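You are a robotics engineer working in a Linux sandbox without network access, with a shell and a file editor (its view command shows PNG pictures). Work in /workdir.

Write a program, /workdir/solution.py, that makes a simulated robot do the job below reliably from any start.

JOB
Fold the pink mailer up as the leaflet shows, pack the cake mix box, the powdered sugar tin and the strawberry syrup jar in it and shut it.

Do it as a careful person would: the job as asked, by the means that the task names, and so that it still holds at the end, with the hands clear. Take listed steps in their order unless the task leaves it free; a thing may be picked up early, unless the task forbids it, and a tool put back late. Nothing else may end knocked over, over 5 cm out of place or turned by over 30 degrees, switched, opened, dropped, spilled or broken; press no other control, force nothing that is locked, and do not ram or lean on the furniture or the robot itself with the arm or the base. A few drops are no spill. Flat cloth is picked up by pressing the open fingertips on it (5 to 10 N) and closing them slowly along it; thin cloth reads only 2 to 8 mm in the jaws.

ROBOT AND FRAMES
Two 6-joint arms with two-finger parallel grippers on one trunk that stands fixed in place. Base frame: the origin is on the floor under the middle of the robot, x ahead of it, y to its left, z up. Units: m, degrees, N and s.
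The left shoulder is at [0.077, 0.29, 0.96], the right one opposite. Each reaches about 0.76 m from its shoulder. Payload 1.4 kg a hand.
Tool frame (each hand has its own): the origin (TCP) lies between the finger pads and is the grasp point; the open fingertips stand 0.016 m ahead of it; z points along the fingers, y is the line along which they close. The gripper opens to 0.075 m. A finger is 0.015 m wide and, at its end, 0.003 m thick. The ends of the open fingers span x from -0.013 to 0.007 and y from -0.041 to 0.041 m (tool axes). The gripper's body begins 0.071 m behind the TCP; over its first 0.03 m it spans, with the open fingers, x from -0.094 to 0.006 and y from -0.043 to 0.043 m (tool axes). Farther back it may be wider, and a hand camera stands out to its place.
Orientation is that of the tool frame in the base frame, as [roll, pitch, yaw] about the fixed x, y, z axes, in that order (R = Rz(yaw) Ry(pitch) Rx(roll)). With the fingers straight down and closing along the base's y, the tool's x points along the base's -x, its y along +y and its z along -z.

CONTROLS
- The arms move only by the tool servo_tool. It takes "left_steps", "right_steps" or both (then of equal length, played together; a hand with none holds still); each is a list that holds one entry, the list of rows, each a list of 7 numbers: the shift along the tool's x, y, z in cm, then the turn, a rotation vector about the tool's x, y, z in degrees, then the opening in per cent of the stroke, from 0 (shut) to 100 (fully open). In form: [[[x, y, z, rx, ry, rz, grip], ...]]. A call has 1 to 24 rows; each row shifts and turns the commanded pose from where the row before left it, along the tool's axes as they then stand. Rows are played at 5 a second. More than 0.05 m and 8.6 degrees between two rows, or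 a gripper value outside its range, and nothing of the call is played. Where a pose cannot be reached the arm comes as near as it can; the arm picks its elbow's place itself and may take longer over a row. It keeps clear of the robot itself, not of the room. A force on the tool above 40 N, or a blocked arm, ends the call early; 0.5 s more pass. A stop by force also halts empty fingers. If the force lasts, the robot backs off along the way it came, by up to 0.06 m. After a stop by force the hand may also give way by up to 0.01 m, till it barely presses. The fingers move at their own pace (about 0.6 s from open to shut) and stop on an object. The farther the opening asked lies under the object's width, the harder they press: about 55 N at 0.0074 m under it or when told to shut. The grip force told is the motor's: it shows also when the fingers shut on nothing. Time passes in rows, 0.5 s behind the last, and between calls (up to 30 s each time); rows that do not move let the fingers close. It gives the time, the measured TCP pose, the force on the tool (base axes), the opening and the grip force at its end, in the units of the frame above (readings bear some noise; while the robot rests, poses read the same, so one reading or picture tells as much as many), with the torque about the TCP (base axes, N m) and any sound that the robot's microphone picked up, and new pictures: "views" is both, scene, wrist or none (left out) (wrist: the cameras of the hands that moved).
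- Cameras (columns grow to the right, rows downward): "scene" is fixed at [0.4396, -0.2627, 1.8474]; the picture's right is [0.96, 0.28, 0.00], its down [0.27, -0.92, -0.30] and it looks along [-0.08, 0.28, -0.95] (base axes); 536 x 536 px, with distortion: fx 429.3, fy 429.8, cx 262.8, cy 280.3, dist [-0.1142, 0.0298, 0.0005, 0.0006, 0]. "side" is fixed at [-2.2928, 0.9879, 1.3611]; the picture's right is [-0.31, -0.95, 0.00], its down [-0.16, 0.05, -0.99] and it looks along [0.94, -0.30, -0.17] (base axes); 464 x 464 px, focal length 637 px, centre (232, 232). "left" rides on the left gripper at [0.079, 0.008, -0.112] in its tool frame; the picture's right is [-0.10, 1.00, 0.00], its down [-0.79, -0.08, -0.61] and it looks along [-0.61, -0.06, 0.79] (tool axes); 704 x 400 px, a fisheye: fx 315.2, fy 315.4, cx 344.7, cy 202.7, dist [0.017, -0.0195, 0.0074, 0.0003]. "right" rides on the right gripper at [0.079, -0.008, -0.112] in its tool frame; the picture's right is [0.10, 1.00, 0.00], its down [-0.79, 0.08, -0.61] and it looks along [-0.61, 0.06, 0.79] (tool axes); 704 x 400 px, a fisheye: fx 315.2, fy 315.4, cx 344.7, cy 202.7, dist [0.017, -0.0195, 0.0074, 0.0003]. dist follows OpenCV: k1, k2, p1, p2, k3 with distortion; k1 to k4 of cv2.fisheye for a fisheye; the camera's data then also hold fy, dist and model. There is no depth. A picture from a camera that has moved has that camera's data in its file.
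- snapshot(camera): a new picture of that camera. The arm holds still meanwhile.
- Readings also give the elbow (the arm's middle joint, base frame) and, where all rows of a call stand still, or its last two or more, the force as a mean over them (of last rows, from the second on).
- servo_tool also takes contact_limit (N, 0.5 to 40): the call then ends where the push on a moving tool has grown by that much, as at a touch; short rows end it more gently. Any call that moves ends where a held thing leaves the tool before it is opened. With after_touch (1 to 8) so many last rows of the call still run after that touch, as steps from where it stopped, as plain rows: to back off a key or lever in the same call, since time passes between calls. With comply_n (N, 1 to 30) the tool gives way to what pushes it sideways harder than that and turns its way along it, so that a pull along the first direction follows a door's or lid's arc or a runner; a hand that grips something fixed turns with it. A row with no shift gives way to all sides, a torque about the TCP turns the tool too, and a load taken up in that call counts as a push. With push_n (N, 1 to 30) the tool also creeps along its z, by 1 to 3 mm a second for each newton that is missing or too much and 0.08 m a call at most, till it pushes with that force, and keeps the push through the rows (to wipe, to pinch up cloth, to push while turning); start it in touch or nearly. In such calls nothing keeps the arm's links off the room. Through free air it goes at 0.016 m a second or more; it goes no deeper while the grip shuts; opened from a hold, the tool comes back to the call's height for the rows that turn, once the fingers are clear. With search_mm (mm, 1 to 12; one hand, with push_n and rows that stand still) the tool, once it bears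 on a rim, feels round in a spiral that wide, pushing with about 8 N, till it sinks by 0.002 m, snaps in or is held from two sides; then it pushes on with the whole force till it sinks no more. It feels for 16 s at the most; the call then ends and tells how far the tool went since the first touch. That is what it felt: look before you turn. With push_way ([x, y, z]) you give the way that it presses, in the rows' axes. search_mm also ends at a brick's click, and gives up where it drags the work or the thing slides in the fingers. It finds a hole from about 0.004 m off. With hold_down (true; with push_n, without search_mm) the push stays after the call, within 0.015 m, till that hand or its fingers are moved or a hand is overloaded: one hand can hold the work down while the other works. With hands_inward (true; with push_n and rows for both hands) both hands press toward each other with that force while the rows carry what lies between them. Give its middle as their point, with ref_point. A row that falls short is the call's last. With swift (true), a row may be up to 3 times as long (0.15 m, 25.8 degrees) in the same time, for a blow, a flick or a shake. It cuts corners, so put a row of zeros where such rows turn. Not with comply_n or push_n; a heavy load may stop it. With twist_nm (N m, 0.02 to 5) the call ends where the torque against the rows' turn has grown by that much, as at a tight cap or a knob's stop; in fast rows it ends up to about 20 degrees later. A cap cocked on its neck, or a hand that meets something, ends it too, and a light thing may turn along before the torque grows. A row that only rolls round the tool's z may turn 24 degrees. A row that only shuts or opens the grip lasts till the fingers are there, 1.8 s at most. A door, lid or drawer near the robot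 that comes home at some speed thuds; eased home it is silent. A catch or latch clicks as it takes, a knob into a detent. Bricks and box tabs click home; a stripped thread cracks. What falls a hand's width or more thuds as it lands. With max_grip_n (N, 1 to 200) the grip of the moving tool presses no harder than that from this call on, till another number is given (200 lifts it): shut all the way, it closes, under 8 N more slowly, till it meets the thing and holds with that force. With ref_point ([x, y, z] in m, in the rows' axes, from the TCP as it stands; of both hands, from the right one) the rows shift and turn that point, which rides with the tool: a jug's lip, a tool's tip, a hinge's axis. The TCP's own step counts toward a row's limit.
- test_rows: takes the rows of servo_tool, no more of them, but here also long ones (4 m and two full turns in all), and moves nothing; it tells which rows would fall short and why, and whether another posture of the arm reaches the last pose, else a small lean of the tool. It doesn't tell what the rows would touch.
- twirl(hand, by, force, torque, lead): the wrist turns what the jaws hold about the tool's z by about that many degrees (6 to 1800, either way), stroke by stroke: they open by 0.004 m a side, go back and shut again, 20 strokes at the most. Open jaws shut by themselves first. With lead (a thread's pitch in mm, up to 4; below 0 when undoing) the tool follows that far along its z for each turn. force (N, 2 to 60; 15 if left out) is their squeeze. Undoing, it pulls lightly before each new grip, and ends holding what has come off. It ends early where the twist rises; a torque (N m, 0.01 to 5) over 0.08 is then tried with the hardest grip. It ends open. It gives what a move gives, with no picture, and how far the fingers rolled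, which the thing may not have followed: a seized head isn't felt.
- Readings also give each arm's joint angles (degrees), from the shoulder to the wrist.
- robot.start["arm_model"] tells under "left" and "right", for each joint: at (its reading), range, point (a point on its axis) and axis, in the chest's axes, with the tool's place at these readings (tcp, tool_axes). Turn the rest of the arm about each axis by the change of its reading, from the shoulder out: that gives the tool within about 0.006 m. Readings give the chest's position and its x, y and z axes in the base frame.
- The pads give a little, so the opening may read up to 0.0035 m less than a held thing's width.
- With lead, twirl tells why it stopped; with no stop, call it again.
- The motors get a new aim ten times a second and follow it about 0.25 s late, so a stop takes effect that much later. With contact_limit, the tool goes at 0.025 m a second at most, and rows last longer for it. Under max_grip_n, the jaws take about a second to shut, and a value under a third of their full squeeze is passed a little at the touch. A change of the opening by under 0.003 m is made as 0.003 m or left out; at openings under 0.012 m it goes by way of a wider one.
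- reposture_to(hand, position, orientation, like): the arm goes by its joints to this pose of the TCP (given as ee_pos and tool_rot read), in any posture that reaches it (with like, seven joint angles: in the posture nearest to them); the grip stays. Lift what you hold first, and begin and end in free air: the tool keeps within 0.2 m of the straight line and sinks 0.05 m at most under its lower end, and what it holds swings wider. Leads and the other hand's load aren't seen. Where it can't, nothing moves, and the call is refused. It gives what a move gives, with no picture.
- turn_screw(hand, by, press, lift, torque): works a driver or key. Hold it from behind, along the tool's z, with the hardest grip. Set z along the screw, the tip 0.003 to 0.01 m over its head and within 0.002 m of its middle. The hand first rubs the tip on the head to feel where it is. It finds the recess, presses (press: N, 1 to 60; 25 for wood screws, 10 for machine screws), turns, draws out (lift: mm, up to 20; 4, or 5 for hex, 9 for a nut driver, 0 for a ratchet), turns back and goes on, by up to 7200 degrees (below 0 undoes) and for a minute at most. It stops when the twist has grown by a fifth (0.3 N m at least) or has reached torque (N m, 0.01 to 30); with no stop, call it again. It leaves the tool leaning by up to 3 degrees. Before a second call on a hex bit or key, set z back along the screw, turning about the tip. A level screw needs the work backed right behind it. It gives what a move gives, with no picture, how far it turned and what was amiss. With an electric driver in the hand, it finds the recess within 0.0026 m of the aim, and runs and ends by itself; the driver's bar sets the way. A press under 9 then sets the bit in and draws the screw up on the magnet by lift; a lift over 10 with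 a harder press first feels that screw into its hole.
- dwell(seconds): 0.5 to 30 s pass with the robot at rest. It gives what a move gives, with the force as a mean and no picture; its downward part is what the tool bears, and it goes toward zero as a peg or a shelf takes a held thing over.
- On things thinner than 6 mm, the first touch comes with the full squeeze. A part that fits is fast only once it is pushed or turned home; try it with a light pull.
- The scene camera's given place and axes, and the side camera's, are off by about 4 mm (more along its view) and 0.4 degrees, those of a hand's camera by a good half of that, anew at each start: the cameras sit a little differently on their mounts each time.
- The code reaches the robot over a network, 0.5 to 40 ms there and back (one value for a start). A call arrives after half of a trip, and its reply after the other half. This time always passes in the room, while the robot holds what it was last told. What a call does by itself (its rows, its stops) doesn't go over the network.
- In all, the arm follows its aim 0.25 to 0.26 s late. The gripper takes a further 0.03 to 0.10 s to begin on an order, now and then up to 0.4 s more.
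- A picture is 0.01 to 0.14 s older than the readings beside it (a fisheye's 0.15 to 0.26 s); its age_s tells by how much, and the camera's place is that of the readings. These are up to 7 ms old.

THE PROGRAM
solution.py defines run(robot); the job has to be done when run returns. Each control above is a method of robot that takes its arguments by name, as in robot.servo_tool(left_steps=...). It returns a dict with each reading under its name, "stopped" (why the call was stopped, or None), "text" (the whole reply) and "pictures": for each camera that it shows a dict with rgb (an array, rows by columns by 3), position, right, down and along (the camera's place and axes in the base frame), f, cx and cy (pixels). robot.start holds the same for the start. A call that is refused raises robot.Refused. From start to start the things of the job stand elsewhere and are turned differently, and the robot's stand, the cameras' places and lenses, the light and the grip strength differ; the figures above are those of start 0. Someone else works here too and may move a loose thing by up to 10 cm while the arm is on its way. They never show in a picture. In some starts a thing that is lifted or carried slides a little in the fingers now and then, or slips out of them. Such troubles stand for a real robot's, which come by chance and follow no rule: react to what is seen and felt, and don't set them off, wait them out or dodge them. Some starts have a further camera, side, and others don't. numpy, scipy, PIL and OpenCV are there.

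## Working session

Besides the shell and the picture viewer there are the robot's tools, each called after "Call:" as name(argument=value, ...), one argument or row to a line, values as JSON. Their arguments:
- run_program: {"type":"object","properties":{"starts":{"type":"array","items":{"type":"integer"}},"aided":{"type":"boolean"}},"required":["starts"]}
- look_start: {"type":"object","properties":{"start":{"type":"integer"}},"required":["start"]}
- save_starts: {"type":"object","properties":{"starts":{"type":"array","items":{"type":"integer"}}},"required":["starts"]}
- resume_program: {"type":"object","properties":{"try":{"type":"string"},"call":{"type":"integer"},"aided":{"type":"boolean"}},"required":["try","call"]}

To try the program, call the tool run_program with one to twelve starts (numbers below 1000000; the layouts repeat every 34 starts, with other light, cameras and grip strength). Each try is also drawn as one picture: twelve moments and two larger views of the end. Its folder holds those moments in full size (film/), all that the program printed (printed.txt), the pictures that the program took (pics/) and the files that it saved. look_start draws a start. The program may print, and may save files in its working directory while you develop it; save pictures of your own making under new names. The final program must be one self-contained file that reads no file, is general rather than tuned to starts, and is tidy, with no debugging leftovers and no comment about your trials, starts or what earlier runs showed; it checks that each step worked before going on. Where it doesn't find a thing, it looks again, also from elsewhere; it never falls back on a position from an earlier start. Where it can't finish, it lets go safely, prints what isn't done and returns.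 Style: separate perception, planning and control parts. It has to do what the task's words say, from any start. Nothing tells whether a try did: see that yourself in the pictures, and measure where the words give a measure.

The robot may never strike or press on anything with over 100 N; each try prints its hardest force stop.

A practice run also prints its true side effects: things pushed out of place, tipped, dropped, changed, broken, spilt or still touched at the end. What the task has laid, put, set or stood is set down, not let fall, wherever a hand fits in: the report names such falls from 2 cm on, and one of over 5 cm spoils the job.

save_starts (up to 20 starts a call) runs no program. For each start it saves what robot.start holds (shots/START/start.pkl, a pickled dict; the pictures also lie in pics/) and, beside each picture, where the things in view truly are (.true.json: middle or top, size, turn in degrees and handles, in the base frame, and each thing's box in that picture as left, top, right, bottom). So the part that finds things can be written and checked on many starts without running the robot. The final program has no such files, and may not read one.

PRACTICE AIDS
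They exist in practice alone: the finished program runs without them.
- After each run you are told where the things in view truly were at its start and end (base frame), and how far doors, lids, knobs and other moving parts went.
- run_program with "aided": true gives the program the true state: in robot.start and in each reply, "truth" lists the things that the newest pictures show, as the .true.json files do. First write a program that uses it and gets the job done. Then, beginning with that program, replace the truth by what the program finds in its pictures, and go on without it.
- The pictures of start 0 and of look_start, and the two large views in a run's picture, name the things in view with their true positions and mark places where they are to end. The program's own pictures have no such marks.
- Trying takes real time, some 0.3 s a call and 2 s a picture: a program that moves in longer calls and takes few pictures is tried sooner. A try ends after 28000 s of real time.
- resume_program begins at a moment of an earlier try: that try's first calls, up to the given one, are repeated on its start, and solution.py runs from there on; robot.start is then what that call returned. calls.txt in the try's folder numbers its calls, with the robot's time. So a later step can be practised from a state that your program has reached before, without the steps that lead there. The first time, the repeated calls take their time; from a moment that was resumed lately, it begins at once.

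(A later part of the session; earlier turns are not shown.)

```bash
cd /workdir; cat src/a_geometry.py src/b_robot.py src/c_mailer.py
```

```text
"""Fold the pink mailer as its leaflet shows, pack the three goods in it and shut it.

Parts: geometry, models of robot and mailer, perception, planning, control, the steps of the job.
Lengths are in millimetres and angles in degrees, except for joint angles (radians).
"""
import re
from dataclasses import dataclass, field, replace
from heapq import heappop, heappush
from itertools import product

import cv2
import numpy as np
from scipy.optimize import least_squares
from scipy.spatial import ConvexHull
from scipy.spatial.distance import cdist
from scipy.spatial.transform import Rotation


class Trouble(Exception):
    """A step could not be done as planned."""


# ---------------------------------------------------------------------------------------------
# Geometry
# ---------------------------------------------------------------------------------------------

def cos(a):
    return np.cos(np.radians(a))


def sin(a):
    return np.sin(np.radians(a))


def wrap(a):
    return (a + 180) % 360 - 180


def rx(a):
    c, s = cos(a), sin(a)
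    return np.array([[1, 0, 0], [0, c, -s], [0, s, c]])


def ry(a):
    c, s = cos(a), sin(a)
    return np.array([[c, 0, s], [0, 1, 0], [-s, 0, c]])


def rz(a):
    c, s = cos(a), sin(a)
    return np.array([[c, -s, 0], [s, c, 0], [0, 0, 1]])


def turn(vector):
    """The rotation matrix of a rotation vector."""
    return cv2.Rodrigues(np.radians(np.asarray(vector, float)))[0]


def turn_vector(R):
    return Rotation.from_matrix(R).as_rotvec(degrees=True)


def frame(R=None, p=(0, 0, 0)):
    T = np.eye(4)
    T[:3, 3] = p
    if R is not None:
        T[:3, :3] = R
    return T


def shift(x=0, y=0, z=0):
    return frame(None, (x, y, z))


def about(R, point):
    """The motion that turns by R about a point."""
    point = np.asarray(point, float)
    return frame(R, point - R @ point)


def inverse(T):
    return frame(T[:3, :3].T, -T[:3, :3].T @ T[:3, 3])


def apply(T, points):
    return np.asarray(points, float) @ T[:3, :3].T + T[:3, 3]


def heading(T):
    return np.degrees(np.arctan2(T[1, 0], T[0, 0]))


def blend(A, B, t):
    R = A[:3, :3] @ turn(turn_vector(A[:3, :3].T @ B[:3, :3]) * t)
    return frame(R, A[:3, 3] * (1 - t) + B[:3, 3] * t)


def apart(A, B):
    """Distance and angle between two poses."""
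    c = (np.trace(A[:3, :3].T @ B[:3, :3]) - 1) / 2
    return np.linalg.norm(A[:3, 3] - B[:3, 3]), np.degrees(np.arccos(np.clip(c, -1, 1)))
# ---------------------------------------------------------------------------------------------
# Model of the robot
# ---------------------------------------------------------------------------------------------

HANDS = ('left', 'right')
OTHER = {'left': 'right', 'right': 'left'}
MOUNT = {'left': np.array([60., 300, 960]), 'right': np.array([60., -300, 960])}
UPPER_ARM, FOREARM, WRIST = 264, np.array([245., 0, 60]), 74
FLANGE_TO_TOOL = np.array([[0, 0, 1.], [0, 1, 0], [-1, 0, 0]])
WRIST_TO_TCP = np.array([44, 0, 166.3])
LOW = np.radians([-148, -88, -88, -88, -88, -118])
HIGH = np.radians([148, 118, 85, 88, 88, 118])
DOWN = np.diag([-1., 1, -1])
OPEN = 75
TABLE = 740


def links(hand, q):
    """Frames of the shoulder, the elbow, the forearm's end, the two wrist links and the tool."""
    a = np.degrees(q)
    R = rz(a[0])
    shoulder = MOUNT[hand] + 20 * R[:, 0]
    upper = R @ ry(a[1])
    elbow = shoulder + UPPER_ARM * upper[:, 2]
    fore = upper @ ry(a[2])
    end = elbow + fore @ FOREARM
    pitched = fore @ ry(a[3])
    centre = end + WRIST * pitched[:, 0]
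    yawed = pitched @ rz(a[4])
    tool = yawed @ rx(a[5]) @ FLANGE_TO_TOOL
    return [frame(R, shoulder), frame(upper, elbow), frame(fore, end), frame(pitched, end),
            frame(yawed, centre), frame(tool, centre + tool @ WRIST_TO_TCP)]


def forward(hand, q):
    return links(hand, q)[-1]


def joints_for(hand, T):
    """Joint angles for a tool pose, and the room (degrees) that they leave to the limits."""
    R = T[:3, :3]
    centre = T[:3, 3] - R @ WRIST_TO_TCP - MOUNT[hand]
    swing = np.arctan2(centre[1], centre[0])
    W = rz(-np.degrees(swing)) @ R @ FLANGE_TO_TOOL.T
    pitch = np.arctan2(-W[2, 0], W[0, 0])
    x, z = np.hypot(centre[0], centre[1]) - 20 - WRIST * np.cos(pitch), centre[2] + WRIST * np.sin(pitch)
    fore, span = np.linalg.norm(FOREARM), np.hypot(x, z)
    bend = np.arccos(np.clip((span ** 2 - UPPER_ARM ** 2 - fore ** 2) / (2 * UPPER_ARM * fore), -1, 1))
    shoulder = np.arctan2(x, z) - np.arctan2(fore * np.sin(bend), UPPER_ARM + fore * np.cos(bend))
    elbow = bend - np.arctan2(FOREARM[0], FOREARM[2])
    q = np.array([swing, shoulder, elbow, pitch - shoulder - elbow,
                  np.arcsin(np.clip(W[1, 0], -1, 1)), np.arctan2(-W[1, 2], W[1, 1])])
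    return q, min(room_of(q), 7 + (UPPER_ARM + fore - span - 8) * 0.9)


def room_of(q):
    """Degrees to the nearest joint limit, a stretched elbow included."""
    return np.degrees(min((q - LOW).min(), (HIGH - q).min(), q[2] + np.arctan2(FOREARM[0], FOREARM[2]) - 0.2))


def joint_axes(hand, chain):
    """The direction of each joint's axis, and a point on it."""
    axes = np.array([chain[0][:3, 2], chain[0][:3, 1], chain[0][:3, 1], chain[0][:3, 1], chain[3][:3, 2], chain[4][:3, 0]])
    return axes, np.array([MOUNT[hand]] + [chain[i][:3, 3] for i in (0, 1, 2, 4, 4)])


def jacobian(hand, q):
    """Shift (mm) and turn (rad) of the tool for each radian of each joint."""
    chain = links(hand, q)
    axes, points = joint_axes(hand, chain)
    return np.vstack([np.cross(axes, chain[5][:3, 3] - points).T, axes.T])


def weight_torques(hand, q):
    """The torque (N mm) of the arm's own weight on each joint."""
    chain = links(hand, q)
    axes, points = joint_axes(hand, chain)
    centres = np.array([chain[1][:3, 3], chain[2][:3, 3], chain[4][:3, 3], apply(chain[5], (-40, 0, -100))])
    borne = 9.8 * np.array([1.25, .97, .4, .7]) * (np.arange(4) >= np.array([0, 0, 1, 2, 3, 3])[:, None])
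    levers = borne @ centres - borne.sum(1)[:, None] * points
    return levers[:, 0] * axes[:, 1] - levers[:, 1] * axes[:, 0]


def tip(y=0.0):
    """A point between the fingertips, in the tool frame."""
    return np.array([-3, y, 16.])


# Balls that cover an arm: link, centre, radius, and the finger that it rides on. The first ones,
# up to HAND_BALLS, lie within the finer outline of hand_points.
BALLS = np.array(
    [[5, x, s * y, z, r, s] for s in (1, -1)
     for x, y, z, r in [(-4, 4, 4, 8), (-12, 12, -24, 10), (-11, 24, -62, 14), (-93, 22, -61, 13)]] +
    [[5, -59, 45, -95, 14, 0], [5, -59, -45, -95, 14, 0], [5, 92, 0, -122, 16, 0], [5, 36, 0, -115, 13, 0],
     [5, -42, 0, -135, 30, 0], [4, 0, 0, 0, 38, 0], [3, 10, 0, 0, 54, 0], [3, 71, 0, 66, 41, 0],
     [2, -50, 0, -8, 40, 0], [2, -100, 0, -10, 33, 0], [2, -160, 0, -10, 34, 0], [2, -245, 0, -60, 45, 0]], float)
HAND_BALLS = 8
RADII = BALLS[:, 4]


def balls(chain, width):
    F = np.array(chain)[BALLS[:, 0].astype(int)]
    local = BALLS[:, 1:4] + np.outer(BALLS[:, 5], (0, width / 2, 0))
    return np.einsum('kij,kj->ki', F[:, :3, :3], local) + F[:, :3, 3]


def _finger_points():
    points = []
    for z in (16, 8, 0, -9, -18, -28, -38, -48, -58):
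        back = np.interp(-z, [-16, 38, 50], [-9, -57, -90])
        flare = np.interp(-z, [-16, 0, 20, 42, 58], [3, 7, 14, 28, 33])
        points += [(x, y, z) for x in np.linspace(back, 3, int((3 - back) / 12) + 1) for y in (0, flare)]
    return np.array(points)


FINGER = _finger_points()
PALM = np.array([(x, y, z) for x in np.linspace(-94, 5, 9) for y in np.linspace(-1, 1, 9) for z in (-62, -88)])


def hand_points(width):
    """Points on the two fingers and, after them, on the gripper's body, in the tool frame."""
    finger = FINGER + (0, width / 2, 0)
    palm = PALM * (1, 55, 1)
    palm[::2, 1] *= max(1, (width / 2 + 33) / 55)
    return np.vstack([finger, finger * (1, -1, 1), palm])
# ---------------------------------------------------------------------------------------------
# Model of the mailer
# Its frame lies on the table under the middle of the base: x to the right, y toward the lid.
# A side is 1 (right) or -1 (left). A crease's angle is 0 when flat and 90 in the finished box.
# ---------------------------------------------------------------------------------------------

CARD = 3
SIDES = (1, -1)


@dataclass
class Panel:
    parent: object
    crease: tuple       # a point on the crease, in the flat blank
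    outward: float      # heading from the crease to the free edge
    length: float
    outline: list


def _panels():
    def both(half):
        return half + [(-x, y) for x, y in half[::-1]]

    panels = {
        'base': Panel(None, (0, 0), 0, 0, both([(108.2, -66.5), (108.2, 66.5)])),
        'front': Panel('base', (0, -66.5), -90, 73, both([(1, -128.5), (7, -131), (11, -139.2), (105, -139.2), (105, -66.5)])),
        'back': Panel('base', (0, 66.5), 90, 73, both([(105, 66.5), (105, 139.4)])),
        'lid': Panel('back', (0, 139.4), 90, 130, both([(97, 139.4), (97, 269.5)])),
        'flap': Panel('lid', (0, 269.5), 90, 66.5, both([(92, 269.5), (92, 320), (88, 330), (78, 336)]))}
    for s in SIDES:
        for name, parent, crease, length, outline in [
                ('front ear', 'front', (105, -100), 62,
                 [(105, -137.5), (141, -135.5), (167, -121), (167, -74), (164, -70), (105, -70)]),
                ('back ear', 'back', (105, 100), 62,
                 [(105, 70), (164, 70), (167, 74), (167, 121), (141, 135.5), (105, 137.5)]),
                ('outer', 'base', (108.2, 0), 73, [(108.2, -66.8), (181.3, -66.8), (181.3, 66.8), (108.2, 66.8)]),
                ('rim', ('outer', s), (181.3, 0), 6.7, [(181.3, -66.8), (188, -63), (188, 63), (181.3, 66.8)]),
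                ('inner', ('rim', s), (188, 0), 71,
                 [(188, -63), (259, -60), (259, -46), (262, -44), (262, -24), (259, -22),
                  (259, 22), (262, 24), (262, 44), (259, 46), (259, 60), (188, 63)]),
                ('wing', 'lid', (97, 218), 64,
                 [(97, 141), (117, 149), (133, 159.5), (146, 174), (161, 197), (161, 240), (97, 262)])]:
            panels[name, s] = Panel(parent, (s * crease[0], crease[1]), 90 - 90 * s, length,
                                    [(s * x, y) for x, y in outline[::s]])
    return panels


PANELS = _panels()
NAMES = list(PANELS)


def edge_lines(outline, count=12):
    """Lines (a, b, c) round an outline's hull; a x + b y + c is how far a point lies outside of each."""
    lines = ConvexHull(outline).equations
    return np.resize(lines, (count, 3))


EDGES = np.array([edge_lines(p.outline) for p in PANELS.values()])


@dataclass
class Mailer:
    pose: np.ndarray
    angles: dict = field(default_factory=dict)

    def angle(self, name):
        return self.angles.get(name, 0.0)

    def bent(self, angles):
        return Mailer(self.pose, {**self.angles, **angles})

    def frames(self):
        """For each panel, the motion from its place in the flat blank to its place in the room."""
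        frames = {}
        for name, p in PANELS.items():
            frames[name] = frames.get(p.parent, self.pose)
            if self.angle(name):
                axis = np.array([sin(p.outward), -cos(p.outward), 0])
                frames[name] = frames[name] @ about(turn(axis * self.angle(name)), (*p.crease, CARD / 2))
        return frames

    def crease(self, name):
        """A frame under a crease, fixed to the parent panel: x along it, the flat panel toward -y."""
        p = PANELS[name]
        return self.frames()[p.parent] @ frame(rz(p.outward + 90), (*p.crease, 0))
```

```bash
cd /workdir; cat src/e_planning.py src/f_control.py
```

```text
# ---------------------------------------------------------------------------------------------
# Planning: poses, clearance, routes
# ---------------------------------------------------------------------------------------------

@dataclass
class Way:
    """A waypoint of one hand."""
    pose: np.ndarray
    width: float = 0
    force: np.ndarray = field(default_factory=lambda: np.zeros(3))     # pressed on the world, base axes
    at: np.ndarray = field(default_factory=tip)                        # where it acts, tool frame
    angles: dict = field(default_factory=dict)                         # creases as they then stand
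    touch: tuple = ()                                                  # panels that the fingers may meet
    room: float = 12                                                   # the clearance that is ample here
    carry: np.ndarray = field(default_factory=lambda: np.eye(4))       # how the mailer has then been moved

    def moved(self, F, x=0, y=0, z=0):
        """The same waypoint, shifted along the axes of frame F and without force."""
        return replace(self, pose=shift(*F[:3, :3] @ (x, y, z)) @ self.pose, force=np.zeros(3))

    def pressing(self, F, force, at=None):
        return replace(self, force=F[:3, :3] @ np.array(force, float), at=self.at if at is None else at)


def way(F, point, camera, lean=(0, 0), width=0, finger=0, **more):
    """Fingers down at a point of frame F. The camera lies toward the heading `camera`, and the hand's
    top leans by `lean` toward x and y. `finger` picks the tip that is placed: 1, -1, or 0 for the middle."""
    at = tip(finger * width / 2)
    R = turn((-lean[1], lean[0], 0)) @ rz(camera + 180) @ DOWN
    return Way(F @ frame(R, np.array(point) - R @ at), width, at=at, **more)


class Stance:
    """An arm at a waypoint, with what is needed to measure its clearance."""

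    def __init__(self, arm, w):
        q, self.room = arm.joints(w.pose)
        self.pose, self.width, self.load = w.pose, w.width, arm.load
        self.true = balls(links(arm.hand, q + arm.offsets), w.width) + arm.base_error
        if w.force.any():
            q = q + arm.torques(q, w) / STIFFNESS
            self.room = min(self.room, room_of(q) + 2)
        self.read = balls(links(arm.hand, q), w.width)

    def ease(self):
        """Room to the joint limits and to the trunk's plate: 1 is ample, 0 is none."""
        over = np.concatenate([self.read, self.true])[:, ::2] - (160, 868)
        plate = np.where(over.max(1) > 0, np.hypot(*np.maximum(over, 0).T), over.max(1)) - np.tile(RADII, 2)
        return min(self.room / 7, (plate.min() + 4) / 14)

    def clearance(self, mailer, blocks=(), touch=(), wanted=12):
        """Room to the table, the mailer and the blocks, in parts of what is wanted."""
        hand = hand_points(self.width)
        points = np.vstack([apply(self.pose, np.vstack([hand, self.load])), self.true[HAND_BALLS:]])
        radii = np.r_[np.zeros(len(hand) + len(self.load)), RADII[HAND_BALLS:]]
        frames = np.array(list(mailer.frames().values()) + [b.pose for b in blocks])
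        edges = np.concatenate([EDGES] + [[b.edges] for b in blocks])
        middle, half = np.array([(CARD / 2, 0)] * len(EDGES) + [(b.size[2] / 2,) * 2 for b in blocks]).T[:, :, None]
        local = (points - frames[:, None, :3, 3]) @ frames[:, :3, :3]
        beside = (local[..., :2] @ edges[..., :2].transpose(0, 2, 1) + edges[:, None, :, 2]).max(-1)
        gaps = np.hypot(beside.clip(0), (np.abs(local[..., 2] - middle) - half).clip(0)) - radii
        height = points[:, 2] - radii - TABLE - CARD
        if touch:
            fingers = np.arange(len(points)) < (len(hand) if 'palm' in touch else 2 * len(FINGER))
            flat = (frames[:, 2, 2] > 0.99) & (np.abs(frames[:, 2, 3] - TABLE) < 10)
            met = [i for i, name in enumerate(NAMES + [b.name for b in blocks]) if name in touch or (flat[i] and name in PANELS)]
            gaps[np.ix_(met, fingers)] = np.inf
            height[fingers] += np.where(hand[fingers[:len(hand)], 2] > -20, np.inf, 4)
        return min(gaps.min() - 3, height.min()) / wanted


def arms_gap(one, other):
    """Room between stances of the two arms, as the controller reckons it and as it truly is."""
    least = np.inf
    for side in ('read', 'true'):
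        a, b = (np.vstack([getattr(s, side) for s in stances]) for stances in (one, other))
        least = min(least, (cdist(a, b) - np.tile(RADII, len(one))[:, None] - np.tile(RADII, len(other))).min())
    return (least + 3) / 15


class Block:
    """An upright box or cylinder; its frame lies in the middle of its foot."""

    def __init__(self, name, pose, size, round_=False):
        self.name, self.pose, self.size, self.round = name, pose, np.array(size, float), round_
        turns = np.arange(0, 360, 30)
        self.outline = self.size[:2] / 2 * (np.c_[cos(turns), sin(turns)] if round_ else [(1, 1), (-1, 1), (-1, -1), (1, -1)])
        self.edges = edge_lines(self.outline)

    def at(self, pose):
        return Block(self.name, pose, self.size, self.round)

    def corners(self):
        return apply(self.pose, [(x, y, z) for z in (0, self.size[2]) for x, y in self.outline])


PARKED = {hand: way(np.eye(4), (250, 400 * s, 980), 180 + 20 * s) for hand, s in zip(HANDS, SIDES)}


class Planner:
    """Rates and chooses ways for the arms among the mailer and the blocks."""

    def __init__(self, arms):
        self.arms = arms
        self.mailer = None
        self.blocks = []
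        self.table = None       # lines round the part of the table that things were seen to stand on

    def rate(self, hand, ways, beat=-np.inf):
        """The least room along the waypoints (1 at most), and their stances. Gives up below `beat`."""
        stances, worst = [], 1.0
        for w in ways:
            stances.append(Stance(self.arms[hand], w))
            worst = min(worst, stances[-1].ease())
            if worst <= beat:
                return worst, stances
        for w, stance in zip(ways, stances):
            mailer = Mailer(w.carry @ self.mailer.pose, {**self.mailer.angles, **w.angles})
            worst = min(worst, stance.clearance(mailer, self.blocks, w.touch, w.room))
            if worst <= beat:
                break
        return worst, stances

    def best(self, options, beside=(), floor=0.0, rated=None):
        """Of options (cost, hand, waypoints, ...), the one with the most room less its cost, and that
        value. `beside` are stances of the other arm; `rated` keeps ratings from call to call."""
        chosen, value = None, floor
        rated = {} if rated is None else rated
        for option in sorted(options, key=lambda o: o[0]):
            cost, hand, ways = option[:3]
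            if 1 - cost <= value:
                break
            if id(option) not in rated:
                rated[id(option)] = self.rate(hand, ways, value + cost if not beside else cost)
            room, stances = rated[id(option)]
            if beside and room - cost > value:
                room = min(room, arms_gap(stances, beside))
            if room - cost > value:
                chosen, value = option, room - cost
        return chosen, value

    def best_pair(self, workers, helpers):
        """The best of the workers' options together with one of the other hand's (hand -> options)."""
        ranked, rated = [], {}
        for option in workers:
            room, stances = self.rate(option[1], option[2], option[0])
            if room > option[0]:
                ranked.append((room - option[0], option, stances))
        chosen, value = None, 0.0
        for own, option, stances in sorted(ranked, key=lambda r: -r[0]):
            if own <= value:
                break
            helper, helps = self.best(helpers[OTHER[option[1]]], stances, value + option[0], rated)
            if helper:
                chosen, value = (option, helper), min(own, helps - option[0])
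        return chosen, value

    def route(self, goals):
        """Waypoints that take the hands in `goals` there through free air: hand -> list, of equal lengths."""
        rng = np.random.default_rng(0)
        for extra, wanted in ((0, 20), (3, 14), (6, 10), (10, 6)):
            nodes = {hand: self._stops(hand, goals.get(hand), extra, rng) for hand in HANDS}
            legs = {}
            path = self._search(nodes, lambda a, b: self._free(nodes, legs, a, b, wanted))
            if path:
                return {hand: [w for a, b in zip(path, path[1:]) for w in legs[hand, a[k], b[k]][0]]
                        for k, hand in enumerate(HANDS) if hand in goals}
        raise Trouble('no free route for the arms')

    def _stops(self, hand, goal, extra, rng):
        """Joint angles and widths of the start, the goal and places to pass by."""
        arm = self.arms[hand]
        ends = [arm.goal] + ([goal] if goal else [])
        passes = []
        if goal:
            for end in ends:
                passes += [end.moved(np.eye(4), z=60), end.moved(end.pose, z=-60), end.moved(end.pose, z=-50).moved(np.eye(4), z=110)]
            passes.append(replace(PARKED[hand], width=goal.width))
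            for k in range(extra):
                near = blend(ends[k % 2].pose, PARKED[hand].pose, rng.uniform(0, 0.7))
                passes.append(Way(shift(*rng.normal((0, 0, 50), 50)) @ near, ends[k % 2].width))
        stops = [(*arm.joints(w.pose), w.width) for w in ends + passes]
        return [(q, width) for k, (q, room, width) in enumerate(stops) if k < len(ends) or room > 3]

    @staticmethod
    def _search(nodes, free):
        """Shortest path over pairs of stops; legs are tested only when they are about to be used."""
        Q = [np.array([q for q, _ in nodes[hand]]) for hand in HANDS]
        cost = [np.abs((q[:, None] - q) * (1, 1, 1, .6, .6, .4)).max(-1) for q in Q]
        pairs = list(product(*(range(len(q)) for q in Q)))
        goal = tuple(min(1, len(q) - 1) for q in Q)

        def length(a, b):
            parts = [cost[k][a[k], b[k]] for k in (0, 1)]
            return max(parts) + 0.3 * min(parts) + 0.05

        queue, seen = [(0, 0, [(0, 0)])], set()
        while queue:
            _, gone, path = heappop(queue)
            if path[-1] in seen or (len(path) > 1 and not free(*path[-2:])):
                continue
            if path[-1] == goal:
                return path
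            seen.add(path[-1])
            for pair in pairs:
                if pair not in seen:
                    far = gone + length(path[-1], pair)
                    heappush(queue, (far + length(pair, goal), far, path + [pair]))
        return None

    def _free(self, nodes, legs, a, b, wanted, count=12):
        for k, hand in enumerate(HANDS):
            if (hand, a[k], b[k]) not in legs:
                arm, (qa, wa), (qb, wb) = self.arms[hand], nodes[hand][a[k]], nodes[hand][b[k]]
                ways = [Way(arm.pose_at(qa + (qb - qa) * t), wa + (wb - wa) * t) for t in np.linspace(0, 1, count + 1)]
                stances = [Stance(arm, w) for w in ways]
                ok = True
                if a[k] != b[k]:
                    rooms = [min(s.ease() * 2, s.clearance(self.mailer, self.blocks, (), wanted)) for s in stances]
                    ok = self._keeps(rooms, a[k] == 0, b[k] == 1)
                legs[hand, a[k], b[k]] = ways[1:], stances, ok
        (_, left, left_ok), (_, right, right_ok) = (legs[hand, a[k], b[k]] for k, hand in enumerate(HANDS))
        return left_ok and right_ok and self._keeps([0.7 * arms_gap([a], [b]) for a, b in zip(left, right)], True, True)

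    @staticmethod
    def _keeps(rooms, from_start, to_goal):
        """Whether a leg keeps its room; next to the route's ends it may have as little as they have."""
        needed = np.ones(len(rooms))
        fade = np.linspace(0, 1.5, len(rooms))
        if from_start:
            needed = np.minimum(needed, rooms[0] - 0.1 + fade)
        if to_goal:
            needed = np.minimum(needed, rooms[-1] - 0.1 + fade[::-1])
        return bool((np.array(rooms) >= needed).all())
# ---------------------------------------------------------------------------------------------
# Control
# ---------------------------------------------------------------------------------------------

STIFFNESS = np.array([80, 80, 80, 10, 10, 10.]) * 1000      # N mm for each radian
BACKLASH = np.radians([.2, .12, .07, .08, .15, .04])
FRICTION = np.radians([.39, .5, .4, .85, .72, .8])
SAG = np.radians([0, -.15, -.2, 0, 0, 0])
MAX_ROWS, ROW = 24, (49, 8.5)


class Stopped(Trouble):
    """A move ended before its last row."""


def read_pose(reply, hand):
    R = Rotation.from_euler('xyz', reply[hand + '_tool_rot'], degrees=True).as_matrix()
    return frame(R, np.array(reply[hand + '_ee_pos']) * 1000)


class Arm:
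    """One arm: its readings, what it was last told, and the errors between readings and truth."""

    def __init__(self, hand, reply):
        self.hand = hand
        self.errors = np.zeros(15)          # joint offsets, shift of the base, shift and turn of the camera
        self.command = read_pose(reply, hand)
        self.sense = np.zeros(6)            # the way in which each joint last moved
        self.trim = np.zeros(6)
        self.holding = False                # while it is, the jaws are told to shut
        self.load = np.zeros((0, 3))        # points on what it carries, in the tool frame
        self.weight = 0.0
        self.read(reply)
        self.goal = Way(self.pose(), self.width)

    @property
    def offsets(self):
        return self.errors[:6]

    @property
    def base_error(self):
        return self.errors[6:9]

    def read(self, reply):
        self.q = joints_for(self.hand, read_pose(reply, self.hand))[0]
        self.force = np.array(reply[self.hand + '_force'])
        self.width = reply[self.hand + '_gripper_width'] * 1000
        lag = joints_for(self.hand, self.command)[0] - self.q
        self.slack = BACKLASH * np.clip(1.5 * lag / self.friction(self.q), -1, 1)

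    def pose_at(self, q, errors=None):
        errors = self.errors if errors is None else errors
        return shift(*errors[6:9]) @ forward(self.hand, q + errors[:6])

    def pose(self):
        """Where the tool truly is."""
        return self.pose_at(self.q - self.slack)

    def joints(self, pose):
        """The readings at which the tool truly has this pose, and their room to the limits."""
        q, room = joints_for(self.hand, shift(*-self.base_error) @ pose)
        q = q - self.offsets
        return q, min(room + 3, room_of(q))

    def friction(self, q, torques=0.0):
        """How far each joint trails its command; that grows with the load that it bears."""
        return FRICTION + 0.13 * np.abs(weight_torques(self.hand, q) - torques) / STIFFNESS

    def torques(self, q, w):
        """What the joints must add to press as the waypoint asks and to bear the load."""
        force = w.force + (0, 0, self.weight)
        return jacobian(self.hand, q + self.offsets).T @ np.r_[force, np.cross(w.pose[:3, :3] @ w.at, w.force)]

    def aim(self, w):
        """The command that leads to a waypoint, led on by the joints' friction and by the force to be applied."""
        q = self.joints(w.pose)[0]
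        sense = np.clip(self.sense + (q - self.joints(self.goal.pose)[0]) / np.radians(.15), -1, 1)
        self.trim[sense * self.sense <= 0] = 0
        self.sense, self.goal = sense, w
        torques = self.torques(q, w)
        lead = sense * (self.friction(q, torques) + BACKLASH) + SAG + self.trim + torques / STIFFNESS
        return forward(self.hand, np.clip(q + lead, LOW, HIGH))

    def rows(self, target, count):
        """So many rows that take the command to the target."""
        opening = 0 if self.holding else np.clip(self.goal.width / OPEN * 100, 0, 100)
        poses = [blend(self.command, target, t) for t in np.linspace(0, 1, count + 1)]
        steps = [inverse(a) @ b for a, b in zip(poses, poses[1:])]
        self.command = target
        return [[round(float(v), 5) for v in (*step[:3, 3] / 10, *turn_vector(step[:3, :3]), opening)] for step in steps]

    def miss(self):
        """By how much the goal's working point is missed."""
        return apply(self.goal.pose, self.goal.at) - apply(self.pose(), self.goal.at)

    def lean_into_error(self):
        """Sets the lead of each joint that stands off its goal so that the next row takes it there."""
        error = self.joints(self.goal.pose)[0] - (self.q - self.slack)
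        off = np.abs(error) > np.radians([.12, .12, .15, .25, .25, .4])
        short = off & (error * self.sense > 0.9 * np.abs(error))
        self.trim[short] += np.clip(0.8 * error[short], -.015, .015)
        self.trim[off & ~short] = 0
        self.sense[off] = np.sign(error[off])

    def forget_command(self, reply):
        self.command, self.sense, self.trim = read_pose(reply, self.hand), np.zeros(6), np.zeros(6)
        self.read(reply)
        self.goal = Way(self.pose(), self.goal.width)


def between(a, b, t):
    return replace(b, pose=blend(a.pose, b.pose, t), width=a.width + (b.width - a.width) * t,
                   force=a.force + (b.force - a.force) * t, at=a.at + (b.at - a.at) * t)


class Rig:
    """Moves the arms along waypoints."""

    def __init__(self, robot):
        self.robot = robot
        self.reply = robot.start
        self.arms = {hand: Arm(hand, self.reply) for hand in HANDS}
        self.clicks = 0

    def move(self, paths, step=15, hold=0, views=None, carrying=False, **options):
        """Plays paths (hand -> waypoints) together, in rows of `step` mm, then `hold` rows at rest."""
        ways = {hand: w + w[-1:] * hold for hand, w in self._divide(paths, step).items()}
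        done, count = 0, len(next(iter(ways.values())))
        while done < count:
            rows, served = {hand: [] for hand in ways}, []
            while done < count and len(served) <= MAX_ROWS - 4:
                aims = {hand: self.arms[hand].aim(path[done]) for hand, path in ways.items()}
                parts = int(max(max(np.divide(apart(self.arms[hand].command, aim), ROW)) for hand, aim in aims.items())) + 1
                for hand, aim in aims.items():
                    rows[hand] += self.arms[hand].rows(aim, parts)
                served += [done] * parts
                done += 1
            if views and done == count:
                options['views'] = views
            try:
                self._take(self.robot.servo_tool(**{hand + '_steps': [r] for hand, r in rows.items()}, **options), paths)
            except Stopped as stop:
                # Card that springs off a finger is told like a lost load.
                let_go = re.search(r'row (\d+).*left the tool', str(stop))
                if carrying or not let_go:
                    raise
                done = served[np.clip(int(let_go[1]) - 1, 0, len(served) - 1)]

    def _divide(self, paths, step):
        paths = {hand: [self.arms[hand].goal] + list(ways) for hand, ways in paths.items()}
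        count = max(map(len, paths.values()))
        paths = {hand: ways + ways[-1:] * (count - len(ways)) for hand, ways in paths.items()}
        progress = [0]
        for k in range(count - 1):
            spans = [(*apart(w[k].pose, w[k + 1].pose), np.linalg.norm(w[k].force - w[k + 1].force)) for w in paths.values()]
            progress.append(progress[-1] + max((np.array(spans) / (step, min(0.3 * step, 6.5), 3)).max(), 1e-3))
        marks = np.linspace(0, progress[-1], int(np.ceil(progress[-1])) + 1)[1:]
        places = [(min(int(p), count - 2), p) for p in np.interp(marks, progress, range(count))]
        return {hand: [between(w[k], w[k + 1], p - k) for k, p in places] for hand, w in paths.items()}

    def _take(self, reply, hands):
        self.reply = reply
        self.clicks += sum(line.count('click') for line in reply['text'].splitlines() if line.startswith('heard'))
        for arm in self.arms.values():
            arm.read(reply)
        if reply['stopped'] or 'short' in reply['text']:
            for hand in hands:
                self.arms[hand].forget_command(reply)
            raise Stopped(reply['stopped'] or 'a pose could not be reached')

    def settle(self, hands, within=1.5, tries=3):
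        """Works off what friction leaves between the hands and their goals."""
        for _ in range(tries):
            off = [hand for hand in hands if np.linalg.norm(self.arms[hand].miss()) > within]
            if not off:
                return
            for hand in off:
                self.arms[hand].lean_into_error()
            self.move({hand: [self.arms[hand].goal] for hand in off}, hold=1)

    def grip(self, hand, width, force=200, hold=0):
        """Sets the jaws and leaves the arm as it is; gives the width that they reach."""
        arm = self.arms[hand]
        arm.holding, arm.goal = width == 0, replace(arm.goal, width=width)
        arm.load, arm.weight = np.zeros((0, 3)), 0.0
        self.move({hand: [arm.goal]}, hold=hold, max_grip_n=force)
        for _ in range(3):
            if self.reply[hand + '_grip_force'] > 0.5 * min(force, 40) or abs(arm.width - width) < 2.5:
                break
            self.move({hand: [arm.goal]}, hold=1)
        if arm.holding:
            arm.goal = replace(arm.goal, width=arm.width)
        return arm.width
```

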